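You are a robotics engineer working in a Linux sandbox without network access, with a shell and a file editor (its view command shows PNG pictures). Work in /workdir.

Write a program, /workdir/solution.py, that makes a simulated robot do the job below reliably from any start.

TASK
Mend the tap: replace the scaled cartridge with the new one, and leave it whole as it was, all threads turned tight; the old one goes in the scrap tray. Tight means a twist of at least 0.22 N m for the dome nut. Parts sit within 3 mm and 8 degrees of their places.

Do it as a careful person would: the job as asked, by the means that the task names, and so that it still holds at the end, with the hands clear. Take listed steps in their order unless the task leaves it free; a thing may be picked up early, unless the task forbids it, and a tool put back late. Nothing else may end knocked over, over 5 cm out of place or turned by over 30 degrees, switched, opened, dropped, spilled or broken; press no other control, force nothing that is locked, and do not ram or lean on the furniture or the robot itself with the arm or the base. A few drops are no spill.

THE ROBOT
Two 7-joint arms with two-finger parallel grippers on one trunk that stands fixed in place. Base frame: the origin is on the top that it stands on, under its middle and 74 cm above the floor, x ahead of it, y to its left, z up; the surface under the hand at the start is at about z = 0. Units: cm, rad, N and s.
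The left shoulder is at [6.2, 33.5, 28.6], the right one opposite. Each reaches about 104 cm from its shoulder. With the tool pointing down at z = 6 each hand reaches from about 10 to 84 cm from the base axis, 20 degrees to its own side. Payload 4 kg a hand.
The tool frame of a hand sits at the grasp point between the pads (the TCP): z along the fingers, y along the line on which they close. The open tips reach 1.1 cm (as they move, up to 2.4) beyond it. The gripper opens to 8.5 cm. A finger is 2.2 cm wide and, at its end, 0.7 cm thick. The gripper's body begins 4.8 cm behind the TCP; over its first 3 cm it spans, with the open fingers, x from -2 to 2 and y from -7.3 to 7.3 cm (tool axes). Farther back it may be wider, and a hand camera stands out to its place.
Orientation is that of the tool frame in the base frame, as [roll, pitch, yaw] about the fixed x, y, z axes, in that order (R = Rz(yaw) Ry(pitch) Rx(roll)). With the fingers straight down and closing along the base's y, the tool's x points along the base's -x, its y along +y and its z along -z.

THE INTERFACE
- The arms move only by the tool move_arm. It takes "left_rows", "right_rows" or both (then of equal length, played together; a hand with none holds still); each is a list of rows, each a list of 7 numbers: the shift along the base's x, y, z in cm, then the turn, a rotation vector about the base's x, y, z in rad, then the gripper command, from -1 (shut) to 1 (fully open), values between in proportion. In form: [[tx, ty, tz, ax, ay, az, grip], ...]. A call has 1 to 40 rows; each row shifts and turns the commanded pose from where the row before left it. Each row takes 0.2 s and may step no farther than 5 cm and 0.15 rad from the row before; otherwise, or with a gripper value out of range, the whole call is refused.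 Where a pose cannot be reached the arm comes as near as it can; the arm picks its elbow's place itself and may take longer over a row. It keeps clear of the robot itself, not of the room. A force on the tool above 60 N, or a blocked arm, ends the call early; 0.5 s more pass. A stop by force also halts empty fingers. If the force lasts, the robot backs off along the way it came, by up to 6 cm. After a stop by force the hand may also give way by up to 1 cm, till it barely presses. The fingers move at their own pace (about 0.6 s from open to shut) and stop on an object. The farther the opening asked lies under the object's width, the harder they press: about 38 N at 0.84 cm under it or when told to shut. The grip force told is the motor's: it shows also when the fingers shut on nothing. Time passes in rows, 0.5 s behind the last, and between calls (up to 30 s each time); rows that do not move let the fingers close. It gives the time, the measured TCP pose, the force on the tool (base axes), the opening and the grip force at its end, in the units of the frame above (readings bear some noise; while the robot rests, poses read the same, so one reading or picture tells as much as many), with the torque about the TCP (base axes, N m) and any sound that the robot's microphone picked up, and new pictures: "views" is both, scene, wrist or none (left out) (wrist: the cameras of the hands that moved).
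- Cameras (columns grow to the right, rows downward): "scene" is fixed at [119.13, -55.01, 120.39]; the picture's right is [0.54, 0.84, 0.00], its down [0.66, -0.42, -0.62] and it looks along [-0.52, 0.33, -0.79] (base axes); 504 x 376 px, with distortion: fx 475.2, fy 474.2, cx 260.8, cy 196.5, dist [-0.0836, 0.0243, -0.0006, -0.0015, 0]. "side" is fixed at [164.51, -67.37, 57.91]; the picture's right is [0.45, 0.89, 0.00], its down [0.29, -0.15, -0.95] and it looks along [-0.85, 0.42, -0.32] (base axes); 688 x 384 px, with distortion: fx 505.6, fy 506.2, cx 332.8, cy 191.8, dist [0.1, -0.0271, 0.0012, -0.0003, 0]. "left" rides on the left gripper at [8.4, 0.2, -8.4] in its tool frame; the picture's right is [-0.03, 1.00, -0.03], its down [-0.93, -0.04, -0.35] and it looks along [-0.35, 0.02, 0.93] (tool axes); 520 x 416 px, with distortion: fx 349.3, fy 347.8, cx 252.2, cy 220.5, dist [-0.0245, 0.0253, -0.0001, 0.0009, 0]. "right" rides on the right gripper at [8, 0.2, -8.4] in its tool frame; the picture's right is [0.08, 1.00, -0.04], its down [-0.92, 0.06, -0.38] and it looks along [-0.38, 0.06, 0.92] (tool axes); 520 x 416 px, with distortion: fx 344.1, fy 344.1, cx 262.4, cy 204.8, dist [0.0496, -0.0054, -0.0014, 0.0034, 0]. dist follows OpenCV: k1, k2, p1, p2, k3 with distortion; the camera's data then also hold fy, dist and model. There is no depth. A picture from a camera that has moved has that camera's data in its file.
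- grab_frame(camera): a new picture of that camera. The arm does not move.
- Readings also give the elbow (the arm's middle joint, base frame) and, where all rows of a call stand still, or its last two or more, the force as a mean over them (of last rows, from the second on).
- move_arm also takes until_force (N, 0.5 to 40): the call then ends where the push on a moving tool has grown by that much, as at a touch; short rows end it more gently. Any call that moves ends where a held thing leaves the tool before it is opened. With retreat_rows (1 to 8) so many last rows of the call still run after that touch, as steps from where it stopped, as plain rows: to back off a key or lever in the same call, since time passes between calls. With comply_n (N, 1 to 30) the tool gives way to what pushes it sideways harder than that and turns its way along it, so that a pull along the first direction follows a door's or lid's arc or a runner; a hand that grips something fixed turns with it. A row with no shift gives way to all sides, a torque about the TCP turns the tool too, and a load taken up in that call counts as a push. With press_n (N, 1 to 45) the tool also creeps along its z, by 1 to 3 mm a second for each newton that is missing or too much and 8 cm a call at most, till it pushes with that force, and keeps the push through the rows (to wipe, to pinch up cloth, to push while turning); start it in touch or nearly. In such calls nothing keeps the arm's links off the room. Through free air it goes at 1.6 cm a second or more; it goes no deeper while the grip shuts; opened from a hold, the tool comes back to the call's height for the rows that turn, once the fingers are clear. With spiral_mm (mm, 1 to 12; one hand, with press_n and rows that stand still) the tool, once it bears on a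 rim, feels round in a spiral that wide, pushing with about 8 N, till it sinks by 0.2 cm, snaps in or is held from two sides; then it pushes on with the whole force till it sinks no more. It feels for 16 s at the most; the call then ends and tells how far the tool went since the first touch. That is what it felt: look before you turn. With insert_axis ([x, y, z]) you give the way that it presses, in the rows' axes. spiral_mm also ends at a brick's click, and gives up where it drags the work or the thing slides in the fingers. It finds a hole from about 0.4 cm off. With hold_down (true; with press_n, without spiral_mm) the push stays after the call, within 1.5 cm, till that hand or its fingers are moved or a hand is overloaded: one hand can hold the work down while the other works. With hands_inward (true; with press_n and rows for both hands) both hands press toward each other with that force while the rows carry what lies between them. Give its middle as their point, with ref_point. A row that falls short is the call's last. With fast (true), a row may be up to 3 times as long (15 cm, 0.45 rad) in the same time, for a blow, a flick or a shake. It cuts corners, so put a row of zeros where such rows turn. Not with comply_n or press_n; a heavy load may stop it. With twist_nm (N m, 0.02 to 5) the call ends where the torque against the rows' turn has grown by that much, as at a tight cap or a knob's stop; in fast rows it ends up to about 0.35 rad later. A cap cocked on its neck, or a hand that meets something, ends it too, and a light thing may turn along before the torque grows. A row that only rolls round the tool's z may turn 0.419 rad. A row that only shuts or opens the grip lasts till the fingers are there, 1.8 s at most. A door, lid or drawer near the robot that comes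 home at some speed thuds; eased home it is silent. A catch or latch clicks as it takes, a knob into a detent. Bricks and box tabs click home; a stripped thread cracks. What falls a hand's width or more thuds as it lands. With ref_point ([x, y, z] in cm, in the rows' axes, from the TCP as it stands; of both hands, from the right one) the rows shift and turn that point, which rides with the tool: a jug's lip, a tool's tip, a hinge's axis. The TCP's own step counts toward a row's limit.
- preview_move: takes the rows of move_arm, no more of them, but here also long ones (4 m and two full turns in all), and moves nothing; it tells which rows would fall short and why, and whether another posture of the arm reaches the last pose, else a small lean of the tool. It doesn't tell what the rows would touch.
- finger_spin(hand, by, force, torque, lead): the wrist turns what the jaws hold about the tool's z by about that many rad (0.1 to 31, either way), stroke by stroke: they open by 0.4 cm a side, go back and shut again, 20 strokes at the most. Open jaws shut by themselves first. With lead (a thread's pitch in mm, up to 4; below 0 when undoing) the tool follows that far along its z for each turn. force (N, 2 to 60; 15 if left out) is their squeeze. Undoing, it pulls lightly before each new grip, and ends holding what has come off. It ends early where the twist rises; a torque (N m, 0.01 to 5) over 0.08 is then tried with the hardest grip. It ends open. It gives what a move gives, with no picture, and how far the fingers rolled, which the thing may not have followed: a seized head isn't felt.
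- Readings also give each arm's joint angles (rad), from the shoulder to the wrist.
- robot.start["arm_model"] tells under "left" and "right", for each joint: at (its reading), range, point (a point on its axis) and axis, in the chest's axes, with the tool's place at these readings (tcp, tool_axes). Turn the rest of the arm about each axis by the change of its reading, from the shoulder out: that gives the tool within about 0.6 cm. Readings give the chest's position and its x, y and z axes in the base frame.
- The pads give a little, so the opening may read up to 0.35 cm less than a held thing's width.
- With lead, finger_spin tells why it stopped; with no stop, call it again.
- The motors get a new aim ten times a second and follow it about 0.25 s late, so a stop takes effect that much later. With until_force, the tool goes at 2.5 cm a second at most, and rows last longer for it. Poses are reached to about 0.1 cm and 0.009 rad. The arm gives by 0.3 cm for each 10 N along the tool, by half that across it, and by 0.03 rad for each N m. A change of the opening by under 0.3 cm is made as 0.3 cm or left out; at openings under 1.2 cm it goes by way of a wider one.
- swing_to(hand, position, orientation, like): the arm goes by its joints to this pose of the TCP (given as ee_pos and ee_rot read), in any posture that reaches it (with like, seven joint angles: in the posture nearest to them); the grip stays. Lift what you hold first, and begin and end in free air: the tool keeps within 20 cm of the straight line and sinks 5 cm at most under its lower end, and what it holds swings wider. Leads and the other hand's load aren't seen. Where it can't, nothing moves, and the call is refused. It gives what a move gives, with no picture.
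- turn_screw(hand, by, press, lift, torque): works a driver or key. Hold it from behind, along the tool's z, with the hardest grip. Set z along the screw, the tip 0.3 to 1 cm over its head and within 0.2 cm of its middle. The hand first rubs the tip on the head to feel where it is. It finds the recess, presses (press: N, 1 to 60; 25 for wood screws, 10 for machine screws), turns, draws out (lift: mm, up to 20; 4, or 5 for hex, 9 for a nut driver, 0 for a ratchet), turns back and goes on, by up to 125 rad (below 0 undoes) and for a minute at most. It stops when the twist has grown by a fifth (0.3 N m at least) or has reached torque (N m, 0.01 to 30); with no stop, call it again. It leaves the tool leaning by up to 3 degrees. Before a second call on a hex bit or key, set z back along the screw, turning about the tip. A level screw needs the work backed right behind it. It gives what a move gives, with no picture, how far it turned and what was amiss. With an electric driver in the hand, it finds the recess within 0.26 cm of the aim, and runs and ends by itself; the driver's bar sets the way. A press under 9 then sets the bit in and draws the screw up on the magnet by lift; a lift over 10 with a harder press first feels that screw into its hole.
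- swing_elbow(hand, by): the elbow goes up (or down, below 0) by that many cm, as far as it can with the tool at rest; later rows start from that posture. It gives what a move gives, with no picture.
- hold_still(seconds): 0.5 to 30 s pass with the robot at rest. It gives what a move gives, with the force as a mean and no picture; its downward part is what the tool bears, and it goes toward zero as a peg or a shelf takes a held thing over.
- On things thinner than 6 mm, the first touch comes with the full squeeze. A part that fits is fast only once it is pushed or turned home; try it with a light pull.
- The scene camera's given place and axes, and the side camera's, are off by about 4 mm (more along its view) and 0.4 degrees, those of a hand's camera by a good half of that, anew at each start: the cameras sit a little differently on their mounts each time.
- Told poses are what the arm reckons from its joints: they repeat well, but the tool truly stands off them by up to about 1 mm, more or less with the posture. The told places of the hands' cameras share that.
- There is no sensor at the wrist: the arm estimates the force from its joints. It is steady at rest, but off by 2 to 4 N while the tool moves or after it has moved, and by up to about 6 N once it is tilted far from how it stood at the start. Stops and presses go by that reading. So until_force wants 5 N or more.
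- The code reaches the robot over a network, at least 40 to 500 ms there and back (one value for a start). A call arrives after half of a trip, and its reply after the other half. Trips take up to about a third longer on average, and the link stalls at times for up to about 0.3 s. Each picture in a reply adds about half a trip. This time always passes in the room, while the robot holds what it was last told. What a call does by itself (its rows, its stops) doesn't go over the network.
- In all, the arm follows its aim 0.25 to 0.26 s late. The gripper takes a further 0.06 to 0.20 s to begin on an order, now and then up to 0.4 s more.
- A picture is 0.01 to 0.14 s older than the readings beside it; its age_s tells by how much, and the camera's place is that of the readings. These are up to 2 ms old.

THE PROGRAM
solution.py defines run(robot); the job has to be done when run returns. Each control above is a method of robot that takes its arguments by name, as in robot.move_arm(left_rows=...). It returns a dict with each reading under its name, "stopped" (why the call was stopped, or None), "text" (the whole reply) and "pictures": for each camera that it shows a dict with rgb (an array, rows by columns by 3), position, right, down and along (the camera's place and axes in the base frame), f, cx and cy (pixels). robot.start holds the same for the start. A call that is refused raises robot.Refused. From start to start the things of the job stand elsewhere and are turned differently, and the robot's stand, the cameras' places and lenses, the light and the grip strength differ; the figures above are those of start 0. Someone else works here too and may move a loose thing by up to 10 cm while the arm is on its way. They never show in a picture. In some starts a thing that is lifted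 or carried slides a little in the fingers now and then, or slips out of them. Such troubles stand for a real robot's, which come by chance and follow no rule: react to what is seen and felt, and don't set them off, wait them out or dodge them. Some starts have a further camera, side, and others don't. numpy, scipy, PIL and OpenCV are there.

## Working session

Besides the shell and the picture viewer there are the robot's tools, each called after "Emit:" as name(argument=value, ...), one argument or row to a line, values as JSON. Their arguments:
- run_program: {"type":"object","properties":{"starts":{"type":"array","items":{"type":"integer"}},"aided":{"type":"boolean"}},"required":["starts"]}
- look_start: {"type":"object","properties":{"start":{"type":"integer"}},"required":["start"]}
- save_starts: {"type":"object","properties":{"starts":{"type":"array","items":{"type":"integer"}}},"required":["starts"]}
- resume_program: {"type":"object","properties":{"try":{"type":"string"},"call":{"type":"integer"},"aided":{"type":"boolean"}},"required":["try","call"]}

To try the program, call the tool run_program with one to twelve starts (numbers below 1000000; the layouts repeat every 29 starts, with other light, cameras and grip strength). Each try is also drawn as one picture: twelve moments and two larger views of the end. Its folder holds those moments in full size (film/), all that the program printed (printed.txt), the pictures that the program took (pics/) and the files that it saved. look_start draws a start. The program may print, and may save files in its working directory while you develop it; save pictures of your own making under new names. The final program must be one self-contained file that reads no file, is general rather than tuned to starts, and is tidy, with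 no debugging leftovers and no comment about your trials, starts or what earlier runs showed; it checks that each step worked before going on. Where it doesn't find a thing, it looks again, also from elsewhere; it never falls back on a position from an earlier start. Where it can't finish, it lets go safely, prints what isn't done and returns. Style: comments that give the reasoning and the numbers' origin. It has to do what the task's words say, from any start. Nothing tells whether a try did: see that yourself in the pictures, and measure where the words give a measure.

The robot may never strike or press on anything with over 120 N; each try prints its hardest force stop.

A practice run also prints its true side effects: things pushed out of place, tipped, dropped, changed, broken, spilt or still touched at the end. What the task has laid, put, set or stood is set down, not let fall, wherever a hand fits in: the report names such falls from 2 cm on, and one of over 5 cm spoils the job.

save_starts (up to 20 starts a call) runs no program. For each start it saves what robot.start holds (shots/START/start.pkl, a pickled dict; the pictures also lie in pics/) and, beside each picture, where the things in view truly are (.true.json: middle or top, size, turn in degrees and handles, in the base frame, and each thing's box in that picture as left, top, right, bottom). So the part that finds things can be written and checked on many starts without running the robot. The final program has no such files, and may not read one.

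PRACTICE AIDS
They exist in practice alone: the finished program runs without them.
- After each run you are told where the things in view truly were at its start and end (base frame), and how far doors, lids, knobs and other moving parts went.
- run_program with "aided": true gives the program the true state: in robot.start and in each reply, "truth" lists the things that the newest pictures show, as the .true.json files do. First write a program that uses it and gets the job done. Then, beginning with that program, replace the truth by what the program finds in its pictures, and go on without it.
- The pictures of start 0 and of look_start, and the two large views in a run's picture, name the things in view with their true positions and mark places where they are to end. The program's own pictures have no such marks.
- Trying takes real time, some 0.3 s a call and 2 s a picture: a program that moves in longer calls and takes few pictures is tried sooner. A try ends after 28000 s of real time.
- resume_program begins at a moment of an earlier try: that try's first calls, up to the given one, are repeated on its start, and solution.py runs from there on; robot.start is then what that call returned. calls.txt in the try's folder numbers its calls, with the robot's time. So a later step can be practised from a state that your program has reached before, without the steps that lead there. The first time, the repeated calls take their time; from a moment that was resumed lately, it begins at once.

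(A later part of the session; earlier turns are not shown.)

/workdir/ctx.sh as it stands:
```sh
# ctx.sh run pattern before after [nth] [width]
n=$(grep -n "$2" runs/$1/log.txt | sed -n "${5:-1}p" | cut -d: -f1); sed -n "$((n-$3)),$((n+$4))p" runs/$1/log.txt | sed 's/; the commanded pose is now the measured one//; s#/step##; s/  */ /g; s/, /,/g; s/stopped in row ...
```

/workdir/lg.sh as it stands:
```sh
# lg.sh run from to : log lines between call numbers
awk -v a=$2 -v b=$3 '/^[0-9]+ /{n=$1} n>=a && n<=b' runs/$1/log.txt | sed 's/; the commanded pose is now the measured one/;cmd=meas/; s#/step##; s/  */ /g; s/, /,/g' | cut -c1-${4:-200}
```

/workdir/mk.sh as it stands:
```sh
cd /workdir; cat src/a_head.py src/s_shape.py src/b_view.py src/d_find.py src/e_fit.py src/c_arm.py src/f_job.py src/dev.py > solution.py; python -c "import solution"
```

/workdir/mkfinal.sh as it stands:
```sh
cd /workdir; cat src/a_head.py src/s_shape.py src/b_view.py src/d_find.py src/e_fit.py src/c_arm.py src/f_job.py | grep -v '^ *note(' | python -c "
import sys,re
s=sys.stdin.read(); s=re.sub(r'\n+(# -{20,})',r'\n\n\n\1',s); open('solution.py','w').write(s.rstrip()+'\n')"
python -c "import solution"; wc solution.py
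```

```bash
cd /workdir
sh mk.sh; cat mock.py | tail -15
```

```text
if __name__=='__main__':
  for n in range(29):
    out=[]; S.note=lambda *a: out.append(a)
    j=fake(n); j.share_out(); j.helper.travel(j.helper.resting); txt=f'{n} {j.worker.side[0]} r{flat_distance(j.tap.origin,j.worker.shoulder):.0f}'; t0=time.time()
    for part in (j.lever,j.nut,j.old):
        try:
            if part is j.nut: j.hand_over(j.fitter); j.worker.aim=Pose(at_height(j.tap.origin,j.safe),tool_axes(j.averted(j.worker)))
            else:
                a,ax=j.pulling_grip(part); txt+=f' | {a.side[0]} lean {out[-1][3]} F{out[-1][4]:.0f}'; j.hand_over(a); a.aim=withdrawn(j.grip_pose(part,j.seat(part),ax),j.safe)
            j.hold=j.holding_pose()
        except Failed as e: txt+=' FAILED '+str(e); break
        _,a,t,r,c=out[-1]; txt+=f' phi {a} cl {min(c):.1f}'
    old=j.old; old.held=j.grip_pose(old,j.seat(old),ax).inverse()*j.seat(old); arm=j.worker
    t=[(t,r,round(gap(arm.body(T),TRUNK))) for t in sorted(range(-60,61,3),key=abs) for r in (0,90,-90,140,-140) for T in [j.placing(old,at_height(j.tray,j.level+.4),t*DEG,r*DEG)] if arm.room(T,withdrawn(T,j.safe))>0]
    print(txt,'tray tilt',t[:1],round(time.time()-t0,1))
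```

Emit:
run_program(
  starts=[1015,1016,1017,1018,1019,1021,1022,1023,1026,1030,1032,1034],
  aided=true,
)

```text
start 1015: the program ran to its end; ended at 914 s after 471 calls; force stops 0; side effects: none; picture: runs/034_start1015/film.png
truly, at the start (base frame, cm): mixer tap body middle [59.0, -16.0, 5.4], turned 19.0 degrees; new cartridge middle [39.5, -16.4, 3.2], turned -15.0 degrees; dome nut middle [57.3, -16.6, 11.0], turned -52.0 degrees; tap lever middle [59.9, -15.7, 14.0], turned 19.0 degrees; scrap tray top [81.8, -3.4, 0.4], turned 16.0 degrees; mixer tap leaflet middle [45.0, 24.6, 13.3], turned 5.0 degrees
truly, at the end (base frame, cm): mixer tap body middle [59.6, -16.7, 5.4], turned 21.0 degrees; new cartridge middle [58.0, -17.3, 11.1], turned 21.0 degrees; dome nut middle [57.9, -17.4, 10.8], turned 147.0 degrees; tap lever middle [60.5, -16.4, 14.0], turned 21.0 degrees; scaled cartridge middle [80.8, -3.9, 3.6], turned 80.0 degrees; scrap tray top [81.8, -3.4, 0.4], turned 16.0 degrees
The tap is mended.
calls 471 pics 50 cpu 12

start 1016: the program ran to its end; ended at 820 s after 465 calls; force stops 0; side effects: none; picture: runs/034_start1016/film.png
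truly, at the start (base frame, cm): mixer tap body middle [27.7, 2.6, 5.1], turned 71.0 degrees; new cartridge middle [13.0, -14.5, 2.7], turned 90.0 degrees; dome nut middle [27.1, 0.7, 11.1], turned -84.0 degrees; tap lever middle [28.0, 3.6, 14.4], turned 71.0 degrees; scrap tray top [22.5, 36.5, -0.3], turned 52.0 degrees; scrap tray middle [22.5, 36.5, 0.3], turned 52.0 degrees
truly, at the end (base frame, cm): mixer tap body middle [27.7, 2.7, 5.1], turned 71.0 degrees; new cartridge middle [27.1, 0.9, 11.3], turned 67.0 degrees; dome nut middle [27.0, 0.7, 11.0], turned 69.0 degrees; tap lever middle [28.0, 3.6, 14.4], turned 71.0 degrees; scaled cartridge middle [23.8, 36.5, 3.1], turned 40.0 degrees; scrap tray top [22.5, 36.5, -0.3], turned 52.0 degrees
The tap is mended.
calls 465 pics 51 cpu 11

start 1017: the program ran to its end; ended at 778 s after 466 calls; force stops 0; side effects: none; picture: runs/034_start1017/film.png
truly, at the start (base frame, cm): mixer tap body middle [29.3, 4.3, 4.8], turned 88.0 degrees; new cartridge middle [16.2, -15.2, 2.6], turned 72.0 degrees; dome nut middle [29.2, 2.4, 10.3], turned -140.0 degrees; tap lever middle [29.3, 5.2, 13.3], turned 88.0 degrees; scaled cartridge middle [29.2, 2.5, 10.5], turned 88.0 degrees; scrap tray top [21.4, 34.8, -0.2], turned 69.0 degrees; scrap tray middle [21.4, 34.8, 0.6], turned 69.0 degrees
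truly, at the end (base frame, cm): mixer tap body middle [29.1, 4.6, 4.8], turned 87.0 degrees; new cartridge middle [29.0, 2.9, 10.5], turned 86.0 degrees; dome nut middle [29.0, 2.8, 10.2], turned 120.0 degrees; tap lever middle [29.1, 5.6, 13.3], turned 87.0 degrees; scaled cartridge middle [21.1, 34.5, 3.0], turned 54.0 degrees; scrap tray top [21.4, 34.8, -0.2], turned 69.0 degrees
The tap is mended.
calls 466 pics 50 cpu 12

start 1018: the program ran to its end; ended at 845 s after 484 calls; force stops 0; side effects: none; picture: runs/034_start1018/film.png
truly, at the start (base frame, cm): mixer tap body middle [47.6, 24.6, 4.9], turned -177.0 degrees; new cartridge middle [72.2, 21.9, 2.6], turned 148.0 degrees; dome nut middle [49.5, 24.7, 10.6], turned -58.0 degrees; tap lever middle [46.6, 24.6, 13.7], turned -177.0 degrees; scrap tray top [23.8, 20.6, -0.2], turned 175.0 degrees; mixer tap leaflet middle [53.4, -14.1, 12.6], turned -175.0 degrees; scrap tray middle [23.8, 20.6, 0.5], turned 175.0 degrees
truly, at the end (base frame, cm): mixer tap body middle [47.3, 26.5, 4.9], turned -179.0 degrees; new cartridge middle [49.1, 26.5, 10.8], turned -179.0 degrees; dome nut middle [49.2, 26.5, 10.5], turned -126.0 degrees; tap lever middle [46.3, 26.5, 13.7], turned 180.0 degrees; scaled cartridge middle [24.9, 20.6, 3.1], turned 96.0 degrees; scrap tray top [23.8, 20.6, -0.2], turned 175.0 degrees; baby muslin middle [19.3, -71.3, 13.4], its own corners [[31.9, -56.3, 13.4], [4.2, -58.7, 13.5], [7.2, -85.9, 13.4], [33.9, -83.9, 13.5]], 100% lying open; ironing board middle [16.3, -71.6, -30.8], turned -175.0 degrees
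The tap is mended.
calls 484 pics 49 cpu 13

start 1019: the program ran to its end; ended at 955 s after 484 calls; force stops 0; side effects: none; picture: runs/034_start1019/film.png
truly, at the start (base frame, cm): mixer tap body middle [56.3, 14.3, 5.2], turned 169.0 degrees; new cartridge middle [76.4, -1.7, 3.0], turned -175.0 degrees; dome nut middle [58.1, 14.0, 10.8], turned -123.0 degrees; tap lever middle [55.3, 14.5, 13.9], turned 169.0 degrees; scrap tray top [28.6, 7.4, 0.2], turned 133.0 degrees; mixer tap leaflet middle [42.9, -30.9, 13.0], turned 174.0 degrees; scrap tray middle [28.6, 7.4, 1.0], turned 133.0 degrees
truly, at the end (base frame, cm): mixer tap body middle [56.3, 14.3, 5.2], turned 169.0 degrees; new cartridge middle [58.0, 14.0, 11.0], turned 170.0 degrees; dome nut middle [58.1, 14.0, 10.7], turned -158.0 degrees; tap lever middle [55.3, 14.5, 13.9], turned 169.0 degrees; scaled cartridge middle [28.9, 7.6, 3.4], turned 76.0 degrees; scrap tray top [28.6, 7.4, 0.2], turned 133.0 degrees; baby muslin middle [-5.3, -73.5, 13.8], its own corners [[11.7, -63.7, 13.8], [-15.2, -56.5, 13.9], [-21.6, -83.1, 13.8], [4.3, -90.3, 13.9]], 100% lying open
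Trouble with 'take the lever off': the left arm was stopped: stopped (left hand): the held thing left the tool; the commanded pose is now the measured one
The tap is mended.
calls 484 pics 59 cpu 39

start 1021: the program ran to its end; ended at 915 s after 478 calls; force stops 0; side effects: none; picture: runs/034_start1021/film.png
truly, at the start (base frame, cm): mixer tap body middle [52.2, 30.0, 5.4], turned 174.0 degrees; new cartridge middle [70.5, 13.7, 3.2], turned -171.0 degrees; dome nut middle [54.1, 29.8, 11.0], turned 116.0 degrees; tap lever middle [51.3, 30.1, 14.1], turned 174.0 degrees; scrap tray top [22.1, 18.1, 0.4], turned 158.0 degrees; mixer tap leaflet middle [51.4, -19.6, 13.3], turned -179.0 degrees; scrap tray middle [22.1, 18.1, 1.1], turned 158.0 degrees
truly, at the end (base frame, cm): mixer tap body middle [52.7, 32.1, 5.4], turned 169.0 degrees; new cartridge middle [54.4, 31.8, 11.2], turned 168.0 degrees; dome nut middle [54.5, 31.8, 10.9], turned -99.0 degrees; tap lever middle [51.7, 32.3, 14.1], turned 169.0 degrees; scaled cartridge middle [22.1, 17.8, 3.6], turned 79.0 degrees; scrap tray top [22.1, 18.1, 0.4], turned 158.0 degrees; baby muslin middle [11.4, -73.3, 14.0], its own corners [[25.3, -59.5, 14.0], [-2.6, -59.3, 14.1], [-2.0, -86.7, 14.0], [24.8, -87.1, 14.1]], 100% lying open; ironing board middle [8.4, -73.3, -30.1], turned 180.0 degrees
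The tap is mended.
calls 478 pics 50 cpu 12

start 1022: the program ran to its end; ended at 915 s after 533 calls; force stops 0; side effects: none; picture: runs/034_start1022/film.png
truly, at the start (base frame, cm): mixer tap body middle [38.9, 38.8, 4.9], turned -151.0 degrees; new cartridge middle [65.6, 34.0, 2.6], turned -142.0 degrees; dome nut middle [40.6, 39.7, 10.8], turned 175.0 degrees; tap lever middle [38.0, 38.3, 13.9], turned -151.0 degrees; scrap tray top [17.1, 20.6, -0.3], turned -169.0 degrees; mixer tap leaflet middle [48.7, -7.5, 12.6], turned -149.0 degrees
truly, at the end (base frame, cm): mixer tap body middle [38.9, 38.8, 4.9], turned -151.0 degrees; new cartridge middle [40.5, 39.7, 10.9], turned -151.0 degrees; dome nut middle [40.6, 39.8, 10.6], turned -121.0 degrees; tap lever middle [38.0, 38.3, 13.9], turned -151.0 degrees; scaled cartridge middle [17.1, 21.0, 3.0], turned 98.0 degrees; scrap tray top [17.1, 20.6, -0.3], turned -169.0 degrees; baby muslin middle [29.5, -67.8, 13.3], its own corners [[39.5, -50.9, 13.3], [12.5, -57.7, 13.4], [19.8, -84.1, 13.3], [45.9, -77.8, 13.4]], 100% lying open; ironing board middle [26.6, -68.5, -30.8], turned -166.0 degrees
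Trouble with 'fit the new cartridge': the left arm was stopped: stopped in row 8 (left hand): the held thing left the tool; the commanded pose is now the measured one
Trouble with 'tighten the dome nut': the left arm was stopped: stopped in row 12 (left hand): the held thing left the tool; the commanded pose is now the measured one
The tap is mended.
calls 533 pics 63 cpu 35

start 1023: the program ran to its end; ended at 859 s after 464 calls; force stops 0; side effects: none; picture: runs/034_start1023/film.png
truly, at the start (base frame, cm): mixer tap body middle [52.1, 26.9, 5.4], turned 177.0 degrees; new cartridge middle [69.7, 18.0, 3.1], turned 142.0 degrees; dome nut middle [54.0, 26.8, 11.1], turned 177.0 degrees; tap lever middle [51.1, 26.9, 14.5], turned 177.0 degrees; scaled cartridge middle [53.9, 26.8, 11.4], turned 177.0 degrees; scrap tray top [23.7, 10.0, 0.1], turned 147.0 degrees; mixer tap leaflet middle [58.3, -19.1, 13.0], turned 170.0 degrees; scrap tray middle [23.7, 10.0, 0.8], turned 147.0 degrees
truly, at the end (base frame, cm): mixer tap body middle [52.0, 27.1, 5.4], turned 179.0 degrees; new cartridge middle [53.9, 27.0, 11.4], turned 179.0 degrees; dome nut middle [54.0, 27.0, 11.1], turned -13.0 degrees; tap lever middle [51.0, 27.1, 14.5], turned 177.0 degrees; scaled cartridge middle [24.4, 10.4, 3.5], turned 76.0 degrees; scrap tray top [23.7, 10.0, 0.1], turned 147.0 degrees; baby muslin middle [11.2, -73.1, 13.7], its own corners [[25.0, -59.2, 13.7], [-2.8, -59.3, 13.9], [-2.1, -86.7, 13.7], [24.8, -86.8, 13.9]], 100% lying open; ironing board middle [8.2, -73.1, -30.4], turned -180.0 degrees
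The tap is mended.
calls 464 pics 49 cpu 12

start 1026: the program ran to its end; ended at 1596 s after 697 calls; force stops 0; side effects: none; picture: runs/034_start1026/film.png
truly, at the start (base frame, cm): mixer tap body middle [48.3, 21.9, 5.2], turned -173.0 degrees; new cartridge middle [71.6, 17.3, 3.0], turned 146.0 degrees; dome nut middle [50.2, 22.1, 10.9], turned 143.0 degrees; tap lever middle [47.3, 21.8, 14.0], turned -173.0 degrees; scrap tray top [23.2, 10.9, 0.1], turned 180.0 degrees; mixer tap leaflet middle [49.7, -17.1, 13.0], turned -170.0 degrees; scrap tray middle [23.2, 10.9, 0.9], turned 180.0 degrees
truly, at the end (base frame, cm): mixer tap body middle [48.3, 21.9, 5.2], turned -173.0 degrees; new cartridge middle [50.0, 22.2, 11.1], turned -173.0 degrees; dome nut middle [50.2, 22.2, 10.8], turned -107.0 degrees; tap lever middle [47.3, 21.9, 14.0], turned -174.0 degrees; scaled cartridge middle [23.5, 10.9, 3.4], turned 90.0 degrees; scrap tray top [23.2, 10.9, 0.1], turned 180.0 degrees; baby muslin middle [13.6, -72.0, 13.7], its own corners [[27.1, -57.7, 13.7], [-0.8, -58.4, 13.8], [0.6, -85.8, 13.7], [27.4, -85.4, 13.8]], 100% lying open; ironing board middle [10.6, -72.1, -30.4], turned -178.0 degrees
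Trouble with 'fit the new cartridge': the left arm was stopped: stopped in row 10 (left hand): the held thing left the tool; the commanded pose is now the measured one
Trouble with 'fit the new cartridge': the left arm was stopped: stopped (left hand): the held thing left the tool; the commanded pose is now the measured one
Trouble with 'fit the new cartridge': the left arm was stopped: stopped in row 10 (left hand): the held thing left the tool; the commanded pose is now the measured one
Trouble with 'tighten the dome nut': the left arm was stopped: stopped in row 8 (left hand): the held thing left the tool; the commanded pose is now the measured one
The tap is mended.
calls 697 pics 86 cpu 76

start 1030: the program ran to its end; ended at 875 s after 473 calls; force stops 0; side effects: none; picture: runs/034_start1030/film.png
truly, at the start (base frame, cm): mixer tap body middle [63.1, 21.3, 5.0], turned 172.0 degrees; new cartridge middle [77.3, 9.7, 2.6], turned -177.0 degrees; dome nut middle [65.0, 21.1, 10.7], turned -126.0 degrees; tap lever middle [62.1, 21.5, 14.0], turned 172.0 degrees; scrap tray top [28.6, 10.9, -0.3], turned 133.0 degrees; mixer tap leaflet middle [52.3, -24.1, 12.6], turned -174.0 degrees; scrap tray middle [28.6, 10.9, 0.4], turned 133.0 degrees
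truly, at the end (base frame, cm): mixer tap body middle [63.1, 21.4, 5.0], turned 172.0 degrees; new cartridge middle [64.9, 21.1, 11.0], turned 172.0 degrees; dome nut middle [65.1, 21.1, 10.7], turned 60.0 degrees; tap lever middle [62.1, 21.6, 14.0], turned 171.0 degrees; scaled cartridge middle [28.7, 10.7, 3.0], turned -131.0 degrees; scrap tray top [28.6, 10.9, -0.3], turned 133.0 degrees; baby muslin middle [7.5, -72.8, 13.3], its own corners [[22.8, -60.6, 13.3], [-4.8, -57.4, 13.4], [-7.3, -84.6, 13.3], [19.3, -88.0, 13.4]], 100% lying open; ironing board middle [4.5, -72.4, -30.8], turned 174.0 degrees
The tap is mended.
calls 473 pics 52 cpu 15

start 1032: the program ran to its end; ended at 780 s after 449 calls; force stops 0; side effects: none; picture: runs/034_start1032/film.png
truly, at the start (base frame, cm): mixer tap body middle [26.5, -30.7, 5.4], turned 13.0 degrees; new cartridge middle [18.7, -20.9, 3.0], turned -9.0 degrees; dome nut middle [24.5, -31.1, 11.1], turned 13.0 degrees; tap lever middle [27.4, -30.5, 14.5], turned 13.0 degrees; scrap tray top [68.1, -9.8, 0.1], turned 12.0 degrees; mixer tap leaflet middle [42.5, 24.2, 13.0], turned 22.0 degrees
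truly, at the end (base frame, cm): mixer tap body middle [26.4, -30.7, 5.4], turned 13.0 degrees; new cartridge middle [24.7, -31.1, 11.4], turned 13.0 degrees; dome nut middle [24.5, -31.1, 11.1], turned -22.0 degrees; tap lever middle [27.4, -30.4, 14.5], turned 13.0 degrees; scaled cartridge middle [67.6, -9.8, 3.5], turned 53.0 degrees; scrap tray top [68.1, -9.8, 0.1], turned 12.0 degrees
The tap is mended.
calls 449 pics 53 cpu 13

start 1034: the program ran to its end; ended at 931 s after 531 calls; force stops 0; side effects: none; picture: runs/034_start1034/film.png
truly, at the start (base frame, cm): mixer tap body middle [30.6, 33.6, 4.6], turned -148.0 degrees; new cartridge middle [58.9, 29.9, 2.4], turned 175.0 degrees; dome nut middle [32.2, 34.5, 10.0], turned -148.0 degrees; tap lever middle [29.8, 33.1, 13.1], turned -148.0 degrees; scrap tray top [13.1, 19.6, -0.3], turned -162.0 degrees; mixer tap leaflet middle [54.5, -8.2, 12.5], turned 180.0 degrees; scrap tray middle [13.1, 19.6, 0.4], turned -162.0 degrees
truly, at the end (base frame, cm): mixer tap body middle [30.6, 33.6, 4.6], turned -148.0 degrees; new cartridge middle [32.1, 34.5, 10.3], turned -147.0 degrees; dome nut middle [32.2, 34.6, 10.0], turned 178.0 degrees; tap lever middle [29.8, 33.1, 13.1], turned -149.0 degrees; scaled cartridge middle [13.7, 19.2, 2.8], turned 85.0 degrees; scrap tray top [13.1, 19.6, -0.3], turned -162.0 degrees; baby muslin middle [22.1, -71.1, 13.3], its own corners [[32.4, -54.4, 13.2], [5.3, -60.7, 13.4], [12.1, -87.2, 13.2], [38.3, -81.4, 13.4]], 100% lying open; ironing board middle [19.2, -71.8, -30.9], turned -167.0 degrees
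Trouble with 'tighten the dome nut': the left arm was stopped: stopped in row 5 (left hand): the held thing left the tool; the commanded pose is now the measured one
The tap is mended.
calls 531 pics 57 cpu 25
```

```bash
cd /workdir && cat > sm.sh <<'EOF'
# sm.sh runprefix : one-line summaries
for r in runs/$1_*; do echo "${r#runs/}: $(grep '## tighten' $r/log.txt | cut -c11-110 | tr -d ',' | tr '\n' ';') up$(grep -c '## do up' $r/log.txt) un$(grep -c '## undo' $r/log.txt) sp$(grep -c '## spiral' $r/log.txt) g $(grep '## gauge' $r/log.txt | tail -4 | awk '{printf "%s ",$NF}')"; awk '/^[0-9]+ /{n=$1; t=$3} /^## tap/{gsub(/[\[\],]/,""); if ($5*$5+$6*$6>0.3) print "    moved at",n,t,$5,$6}' $r/log.txt; done
EOF
sh sm.sh 034
```

```text
034_start1015:  -0.02 [0.6 0.76 -0.58 0.24 0.7 -0.18 0.6 0.24 0.84 1.27]; up10 un7 sp0 g 0.0 0.03 0.11 0.0 
    moved at 251 031_push_on-over_tap-check_tap 0.57 -0.47
034_start1016:  -0.03 [0.69 -0.27 0.57 -0.02 0.73 0.15 0.68 0.18 0.98]; up11 un9 sp0 g 0.01 -0.0 0.12 -0.01 
034_start1017:  0.01 [0.45 -0.32 -0.22 0.57 -0.04 0.33 1.04 0.88]; up10 un9 sp0 g -0.01 -0.02 0.1 -0.02 
034_start1018:  -0.04 [0.5 0.64 0.59 0.53]; up11 un10 sp1 g -0.01 0.01 0.11 -0.01 
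    moved at 267 032_push_on-over_tap-check_tap -0.19 0.76
034_start1019:  -0.04 [0.48 0.49 0.47 0.44 0.18 0.4 0.31 0.27 0.43 0.41 0.54]; up8 un8 sp0 g -0.01 0.04 0.13 0.03 
034_start1021:  -0.11 [0.35 0.45 0.57 0.44 0.76]; up10 un8 sp1 g -0.0 0.0 0.12 0.01 
    moved at 260 032_push_on-over_tap-check_tap 0.18 0.59
    moved at 348 040_fit_nut-screw_on-check_tap -0.1 0.82
034_start1022:  -0.02 [0.18 0.4 0.58 0.64 0.4]; up10 un7 sp0 g -0.01 -0.01 0.12 0.01 
034_start1023:  0.03 [0.78 -0.16 0.76 0.65]; up9 un9 sp0 g -0.01 0.02 0.1 -0.01 
034_start1026:  0.05 [0.46 0.51 0.57 0.79]; up11 un9 sp0 g 0.01 0.02 0.12 -0.01 
034_start1030:  0.05 [0.17 0.99 0.53 1.18]; up8 un8 sp0 g -0.0 0.0 0.12 0.0 
034_start1032:  0.1 [0.4 0.4 0.38 0.21 0.2 0.56 0.4 0.5 0.58]; up8 un8 sp0 g 0.0 0.01 0.11 -0.02 
034_start1034:  0.01 [0.7 0.92 0.7 0.74]; up10 un9 sp0 g 0.0 0.01 0.12 0.01 
```

```bash
cd /workdir && sh lg.sh 034_start1018 255 268 170; echo; sh lg.sh 034_start1021 250 261 170; echo; sh lg.sh 034_start1021 333 349 170; grep "## tap" runs/034_start1018/log.txt | awk '{gsub(/[\[\],]/,""); printf "%s,%s ",$5,$6}'
```

```text
255 461.8 fetch/travel/swing l [72.31,21.74,19.91] roll 108.0 F [0.6,-2.0,3.7] T -0.06 w 3.84 g 0 [0.2,1.0,0.0,0.5,-0.0,1.6,-2.0] 
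256 462.6 open_for/jaws l [72.31,21.74,19.88] roll 108.0 F [0.0,-1.4,3.6] T -0.07 w 3.84 g 0 
257 464.6 fetch/move l [72.32,21.74,10.11] roll 108.0 F [0.6,0.8,1.4] T -0.03 w 3.84 g 0 
258 PIC 031_push_on-fetch-see_part 
## see new cartridge 0 0.54 [72.43,21.67,-0.72] err [0.12,-0.16,-0.12] [0,0,0] 
259 465.7 take/move l [72.43,21.66,8.68] roll 108.0 F [0.5,0.4,0.4] T 0.03 w 3.84 g 0 
260 469.3 feel/move l [72.41,21.68,5.12] roll 108.0 F [0.8,1.0,1.9] T 0.08 w 3.84 g 0 {'until_force': 7} 
261 470.4 grip/jaws l [72.41,21.65,5.17] roll 108.0 F [0.4,0.4,2.0] T 0.04 w 2.28 g 34 
262 473.0 rise/move l [72.33,21.7,19.89] roll 108.0 F [1.3,1.3,0.5] T 0.05 w 2.28 g 34 
263 474.2 over_tap/travel l [72.33,21.69,19.8] roll 144.9 F [0.3,-0.2,-1.0] T -0.09 w 2.28 g 34 
264 476.4 over_tap/travel/swing l [67.01,24.77,20.43] roll 151.0 F [1.6,-1.0,0.7] T -0.1 w 2.28 g 34 [0.1,0.8,0.0,0.9,-0.1,1.4,-2.7] 
265 478.8 over_tap/travel/swing l [59.19,25.23,20.4] roll 150.1 F [2.1,-0.4,0.7] T -0.19 w 2.28 g 33 [0.1,0.6,0.0,1.3,-0.1,1.2,-2.7] 
266 480.5 over_tap/travel/swing l [49.62,24.68,19.85] roll 143.0 F [-1.0,-0.4,1.4] T -0.03 w 2.28 g 34 [0.2,0.4,0.0,1.7,-0.0,1.0,-2.7] 
267 PIC 032_push_on-over_tap-check_tap new cartridge [49.4,24.8,17.3] y-177.0 t0
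## load new cartridge 0.43 0.57 seen [0.0,0.0,0.0] [0,0,0] true [0.11,0.04,-0.04] [0,0,0] 0
## tap 0.91 moved [-0.19,0.76,0.0] err [-0.0,-0.2,-0.02] -0.1
268 481.9 put_on/move l [49.41,25.5,17.01] roll 141.1 F [1.1,-0.2,0.2] T -0.07 w 2.28 g 34 

250 490.0 open_for/jaws l [70.65,13.66,19.9] roll -140.9 F [1.8,-0.4,-0.4] T -0.05 w 3.79 g 0 
251 492.2 fetch/move l [70.7,13.64,10.47] roll -140.9 F [1.9,-0.6,-0.7] T 0.03 w 3.79 g 0 
252 PIC 031_push_on-fetch-see_part 
## see new cartridge 0 0.65 [70.64,13.65,-0.14] err [0.02,-0.07,-0.14] [0,0,0] 
253 493.7 take/move l [70.6,13.67,9.06] roll -141.4 F [2.4,-0.6,-1.8] T 0.03 w 3.79 g 0 
254 497.2 feel/move l [70.64,13.66,5.62] roll -141.4 F [1.5,0.1,-0.7] T 0.07 w 3.79 g 0 {'until_force': 7} 
255 498.9 grip/jaws l [70.64,13.65,5.61] roll -141.4 F [1.4,0.1,-0.7] T 0.06 w 2.24 g 73 
256 501.7 rise/move l [70.66,13.66,19.86] roll -141.5 F [1.6,-0.3,-3.2] T 0.03 w 2.24 g 72 
257 503.5 over_tap/travel/swing l [67.38,19.39,19.96] roll -146.9 F [2.1,0.3,-1.8] T -0.06 w 2.24 g 72 [0.2,0.9,-0.0,0.9,0.0,1.4,2.3] 
258 505.4 over_tap/travel/swing l [61.88,24.98,19.94] roll -151.5 F [1.8,-0.1,-2.9] T -0.07 w 2.24 g 72 [0.1,0.7,-0.0,1.2,0.0,1.2,2.5] 
259 507.2 over_tap/travel/swing l [54.16,29.76,19.95] roll -155.8 F [1.1,-1.7,-2.8] T -0.08 w 2.24 g 72 [0.0,0.5,-0.0,1.5,0.0,1.1,2.6] 
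260 PIC 032_push_on-over_tap-check_tap new cartridge [54.0,29.8,17.5] y175.0 t0
## load new cartridge 0.57 0.71 seen [0.0,0.0,0.0] [0,0,-1] true [0.03,0.04,-0.1] [0,0,-1] 0
## tap 0.98 moved [0.18,0.59,0.0] err [-0.01,-0.13,-0.04] -0.2
261 509.0 put_on/move l [54.35,30.38,17.14] roll -158.2 F [1.2,0.7,-2.4] T 0.02 w 2.24 g 73 

333 625.5 work_in/bear l [54.38,30.53,13.69] roll 160.8 F [1.7,0.5,6.5] T -0.07 w 4.89 g 72 
## work_in 4 1.73
334 627.2 put_on/work_in l [54.35,30.44,13.69] roll 153.2 F [0.7,0.3,8.1] T -0.03 w 4.89 g 72 
## work_in -4 1.73
335 629.8 put_on/work_in l [54.48,30.68,13.66] roll 167.6 F [3.2,2.8,6.7] T -0.13 w 4.89 g 72 
## work_in 11 1.7
336 633.1 put_on/work_in l [54.33,30.49,13.65] roll 146.1 F [-1.3,1.2,7.9] T 0.05 w 4.89 g 72 
## work_in -11 1.69
337 635.2 put_on/work_in l [54.42,30.61,13.64] roll 156.8 F [1.5,2.0,6.7] T -0.22 w 4.89 g 72 
## work_in 0 1.68
338 636.1 work_in/move l [54.38,30.58,13.64] roll 156.8 F [0.9,0.4,-1.9] T -0.25 w 4.89 g 72 
339 653.5 fit_nut/put_on l [54.33,31.05,13.24] roll 156.5 F [-3.7,-2.2,8.5] T -0.1 w 4.89 g 72 {'press_n': 8,'spiral_mm': 4} ['the left tool went since the first touch: [
340 654.6 put_on/move l [54.34,31.26,13.19] roll 156.5 F [-2.8,-1.2,-2.5] T 0.02 w 4.89 g 72 
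## spiral dome nut 1.23 [0.01,0.8]
341 655.5 put_on/work_in l [54.34,31.26,13.19] roll 156.5 F [-3.0,-1.0,-2.6] T 0.03 w 4.89 g 73 
342 656.7 work_in/bear l [54.31,31.28,12.96] roll 156.6 F [1.2,-0.1,-2.4] T -0.01 w 4.89 g 72 
343 657.8 work_in/bear l [54.24,31.31,12.62] roll 156.7 F [-1.2,3.1,-0.1] T -0.04 w 4.89 g 72 
344 659.1 work_in/bear l [54.24,31.32,12.61] roll 156.6 F [-0.5,1.1,5.1] T -0.05 w 4.89 g 72 
## work_in 0 0.65
345 660.2 work_in/move l [54.24,31.32,12.62] roll 156.5 F [-1.8,-2.1,-2.8] T -0.08 w 4.89 g 72 
346 661.2 loosen_grip/move l [54.24,31.32,12.62] roll 156.5 F [-1.7,-2.2,-2.6] T -0.05 w 4.89 g 72 
347 662.7 loosen_grip/jaws l [54.27,31.32,12.64] roll 156.5 F [1.7,0.7,-1.5] T 0.04 w 5.88 g 0 
348 PIC 040_fit_nut-screw_on-check_tap body [52.5,31.6,5.4] y172.0 t0 | new cartridge [54.3,31.3,11.2] y171.0 t1 | dome nut [54.4,31.3,11.5] y22.0 t0
## load dome nut 0.59 0.73 seen [0.0,0.0,0.0] [0,0,0] true [-0.12,0.03,-0.03] [0,0,133] 0
## tap 0.95 moved [-0.1,0.82,0.0] err [-0.09,-0.07,-0.04] -0.4
349 664.1 regrip_nut/move l [54.44,31.57,12.56] roll 157.0 F [1.6,0.7,-0.3] T -0.17 w 5.88 g 0 
-0.03,0.0 -0.03,-0.0 0.01,-0.0 0.04,-0.02 -0.01,0.01 -0.01,0.03 0.02,-0.01 0.0,0.02 -0.0,0.06 -0.19,0.76 0.03,0.02 0.0,0.04 0.01,-0.04 -0.01,0.0 -0.05,0.14 -0.16,0.46 -0.11,0.31 0.12,-0.01 0.01,0.0 -0.03,0.05 0.03,-0.03 0.05,-0.03 
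```

```bash
cd /workdir && for r in 1015 1018 1021 1023; do grep "## draw" runs/034_start$r/log.txt | awk '{gsub(/\.0[,\]]/,","); printf "%s%s%s%s ",$3,$4,$5,$6}'; echo; grep "remove/draw" runs/034_start$r/log.txt | awk '{printf "%s%s ",$5,$6}' | sed 's/\[//g' | awk '{print $1,$3,$5,$7,$9,$11,$NF}'; done; sh ctx.sh 034_start1018 "## draw" 22 0 1 150 | grep -v PIC
```

```text
0.0[2,2,-7, 0.01[-0,1,-14, 0.05[0,-0,-18, 0.09[2,-0,-24, 0.19[3,0,-26, 0.36[-1,1,-28, 0.54[3,2,-30, 0.68[2,2,-30, 0.85[3,-1,-30, 0.88[2,1,-29, 1.33[2,0,-28, 2.56[-2,-3,-20, 3.72[0,1,-2, 
57.26,-16.69, 57.36,-16.71, 57.36,-16.67, 57.43,-16.63, 57.49,-16.55, 57.53,-16.55, 57.83,-16.45,
0.01[0,1,-7, 0.08[0,3,-14, 0.25[-2,0,-18, 0.58[-1,-0,-19, 0.92[1,2,-19, 1.3[-2,2,-16, 1.89[0,4,-10, 2.09[-2,2,-13, 2.32[1,1,-15, 2.79[1,1,-3, 3.29[-1,-1,-3, 
49.51,24.76, 49.48,24.85, 49.42,24.88, 49.4,25.11, 49.32,25.32, 49.29,25.31, 49.29,25.31,
0.0[2,0,-5, 0.03[1,-0,-13, 0.1[-1,0,-20, 0.23[1,-1,-20, 0.41[2,-2,-22, 0.55[1,-2,-24, 0.72[2,-2,-27, 0.9[1,-2,-28, 1.07[0,-3,-31, 1.73[-1,-2,-25, 2.7[-3,2,-14, 3.57[1,0,0, 
54.08,29.75, 54.11,29.79, 54.1,29.72, 54.17,29.56, 54.16,29.44, 54.28,29.58, 54.33,29.42,
0.01[1,-1,-10, 0.05[-1,-0,-17, 0.17[1,1,-20, 0.38[0,-1,-21, 0.69[0,-1,-22, 0.97[-0,1,-22, 1.75[-2,-1,-14, 2.01[1,2,-15, 2.24[0,2,-16, 2.49[-0,-1,-16, 3.41[-0,0,-3, 
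53.97,26.99, 53.98,27.03, 53.99,27.03, 54.07,26.96, 53.97,27.03, 53.96,27.0, 53.96,27.0,
194 363.0 hold_tap/travel/swing r [46.82,-48.16,40.02] roll -115.7 F [0.9,0.7,-0.6] T 0.03 w 0.0 g 26 [-0.5,0.3,0.0,1.3,-0.3,1.6,-1.5] 
195 364.9 hold_tap/travel/swing r [60.17,-20.29,39.98] roll -90.4 F [0.4,-1.0,-1.2] T -0.13 w 0.0 g 26 [-0.1,0.6,0.0,1.0,-0.6,1.6,-1.5] 
196 367.6 hold_tap/travel/swing r [54.72,12.07,33.01] roll -67.4 F [1.1,-1.8,-0.7] T -0.37 w 0.0 g 25 [0.4,0.8,-0.0,0.9,-0.9,1.5,-1.4] 
197 370.7 hold_tap/move r [54.77,12.19,15.81] roll -67.4 F [0.2,-0.8,-0.4] T -0.15 w 0.0 g 26 
198 371.5 remove/hold_tap/swing r [54.79,12.18,15.81] roll -67.4 F [0.2,-0.1,-0.3] T -0.13 w 0.0 g 26 [0.4,1.0,-0.0,1.1,-0.9,1.2,-1.1] 
## tap 0.9 moved [0.0,0.02,0.0] err [0.09,-0.18,-0.02] -0.4
200 377.4 feel/move r [51.69,19.44,5.55] roll -67.4 F [1.6,-1.7,-0.8] T -0.15 w 0.0 g 26 {'until_force': 12} 
201 379.3 feel/move r [51.8,19.4,4.74] roll -67.2 F [0.8,-1.3,0.9] T -0.23 w 0.0 g 26 {'until_force': 7} 
## touch [0.06,-0.01,0.15]
202 380.4 hold_tap/bear r [51.81,19.42,4.73] roll -67.0 F [-1.0,-5.1,8.8] T -0.2 w 0.0 g 26 
203 381.6 hold_tap/bear r [51.81,19.4,4.73] roll -66.7 F [-0.8,-5.5,15.3] T -0.18 w 0.0 g 26 
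204 382.6 hold_tap/bear r [51.8,19.38,4.72] roll -66.3 F [-0.3,-4.2,20.3] T -0.2 w 0.0 g 26 
205 383.3 hold_tap/bear r [51.8,19.37,4.72] roll -66.1 F [0.5,-3.6,22.3] T -0.22 w 0.0 g 26 
206 384.1 hold_tap/bear r [51.8,19.37,4.72] roll -65.9 F [1.5,-3.0,24.4] T -0.16 w 0.0 g 26 
207 384.9 remove/hold_tap r [51.83,19.32,4.73] roll -65.8 F [-0.1,-7.4,31.3] T -0.17 w 0.0 g 26 {'press_n': 35} 
## tap 0.88 moved [-0.0,0.06,0.0] err [0.08,-0.13,-0.02] -0.2
209 386.4 take/move l [49.56,24.68,16.82] roll 52.7 F [0.7,0.5,2.0] T -0.04 w 3.8 g 0 
210 389.9 feel/move l [49.56,24.71,13.28] roll 52.7 F [1.7,-0.8,2.7] T -0.02 w 3.8 g 0 {'until_force': 7} 
211 391.1 grip/jaws l [49.51,24.75,13.32] roll 52.7 F [-0.2,1.2,3.6] T -0.14 w 2.28 g 33 
212 392.1 remove/draw l [49.51,24.76,13.33] roll 53.9 F [-0.2,2.5,-3.7] T -0.29 w 2.28 g 34 
## draw 0.01 [0.0,1.0,-7.0]
```

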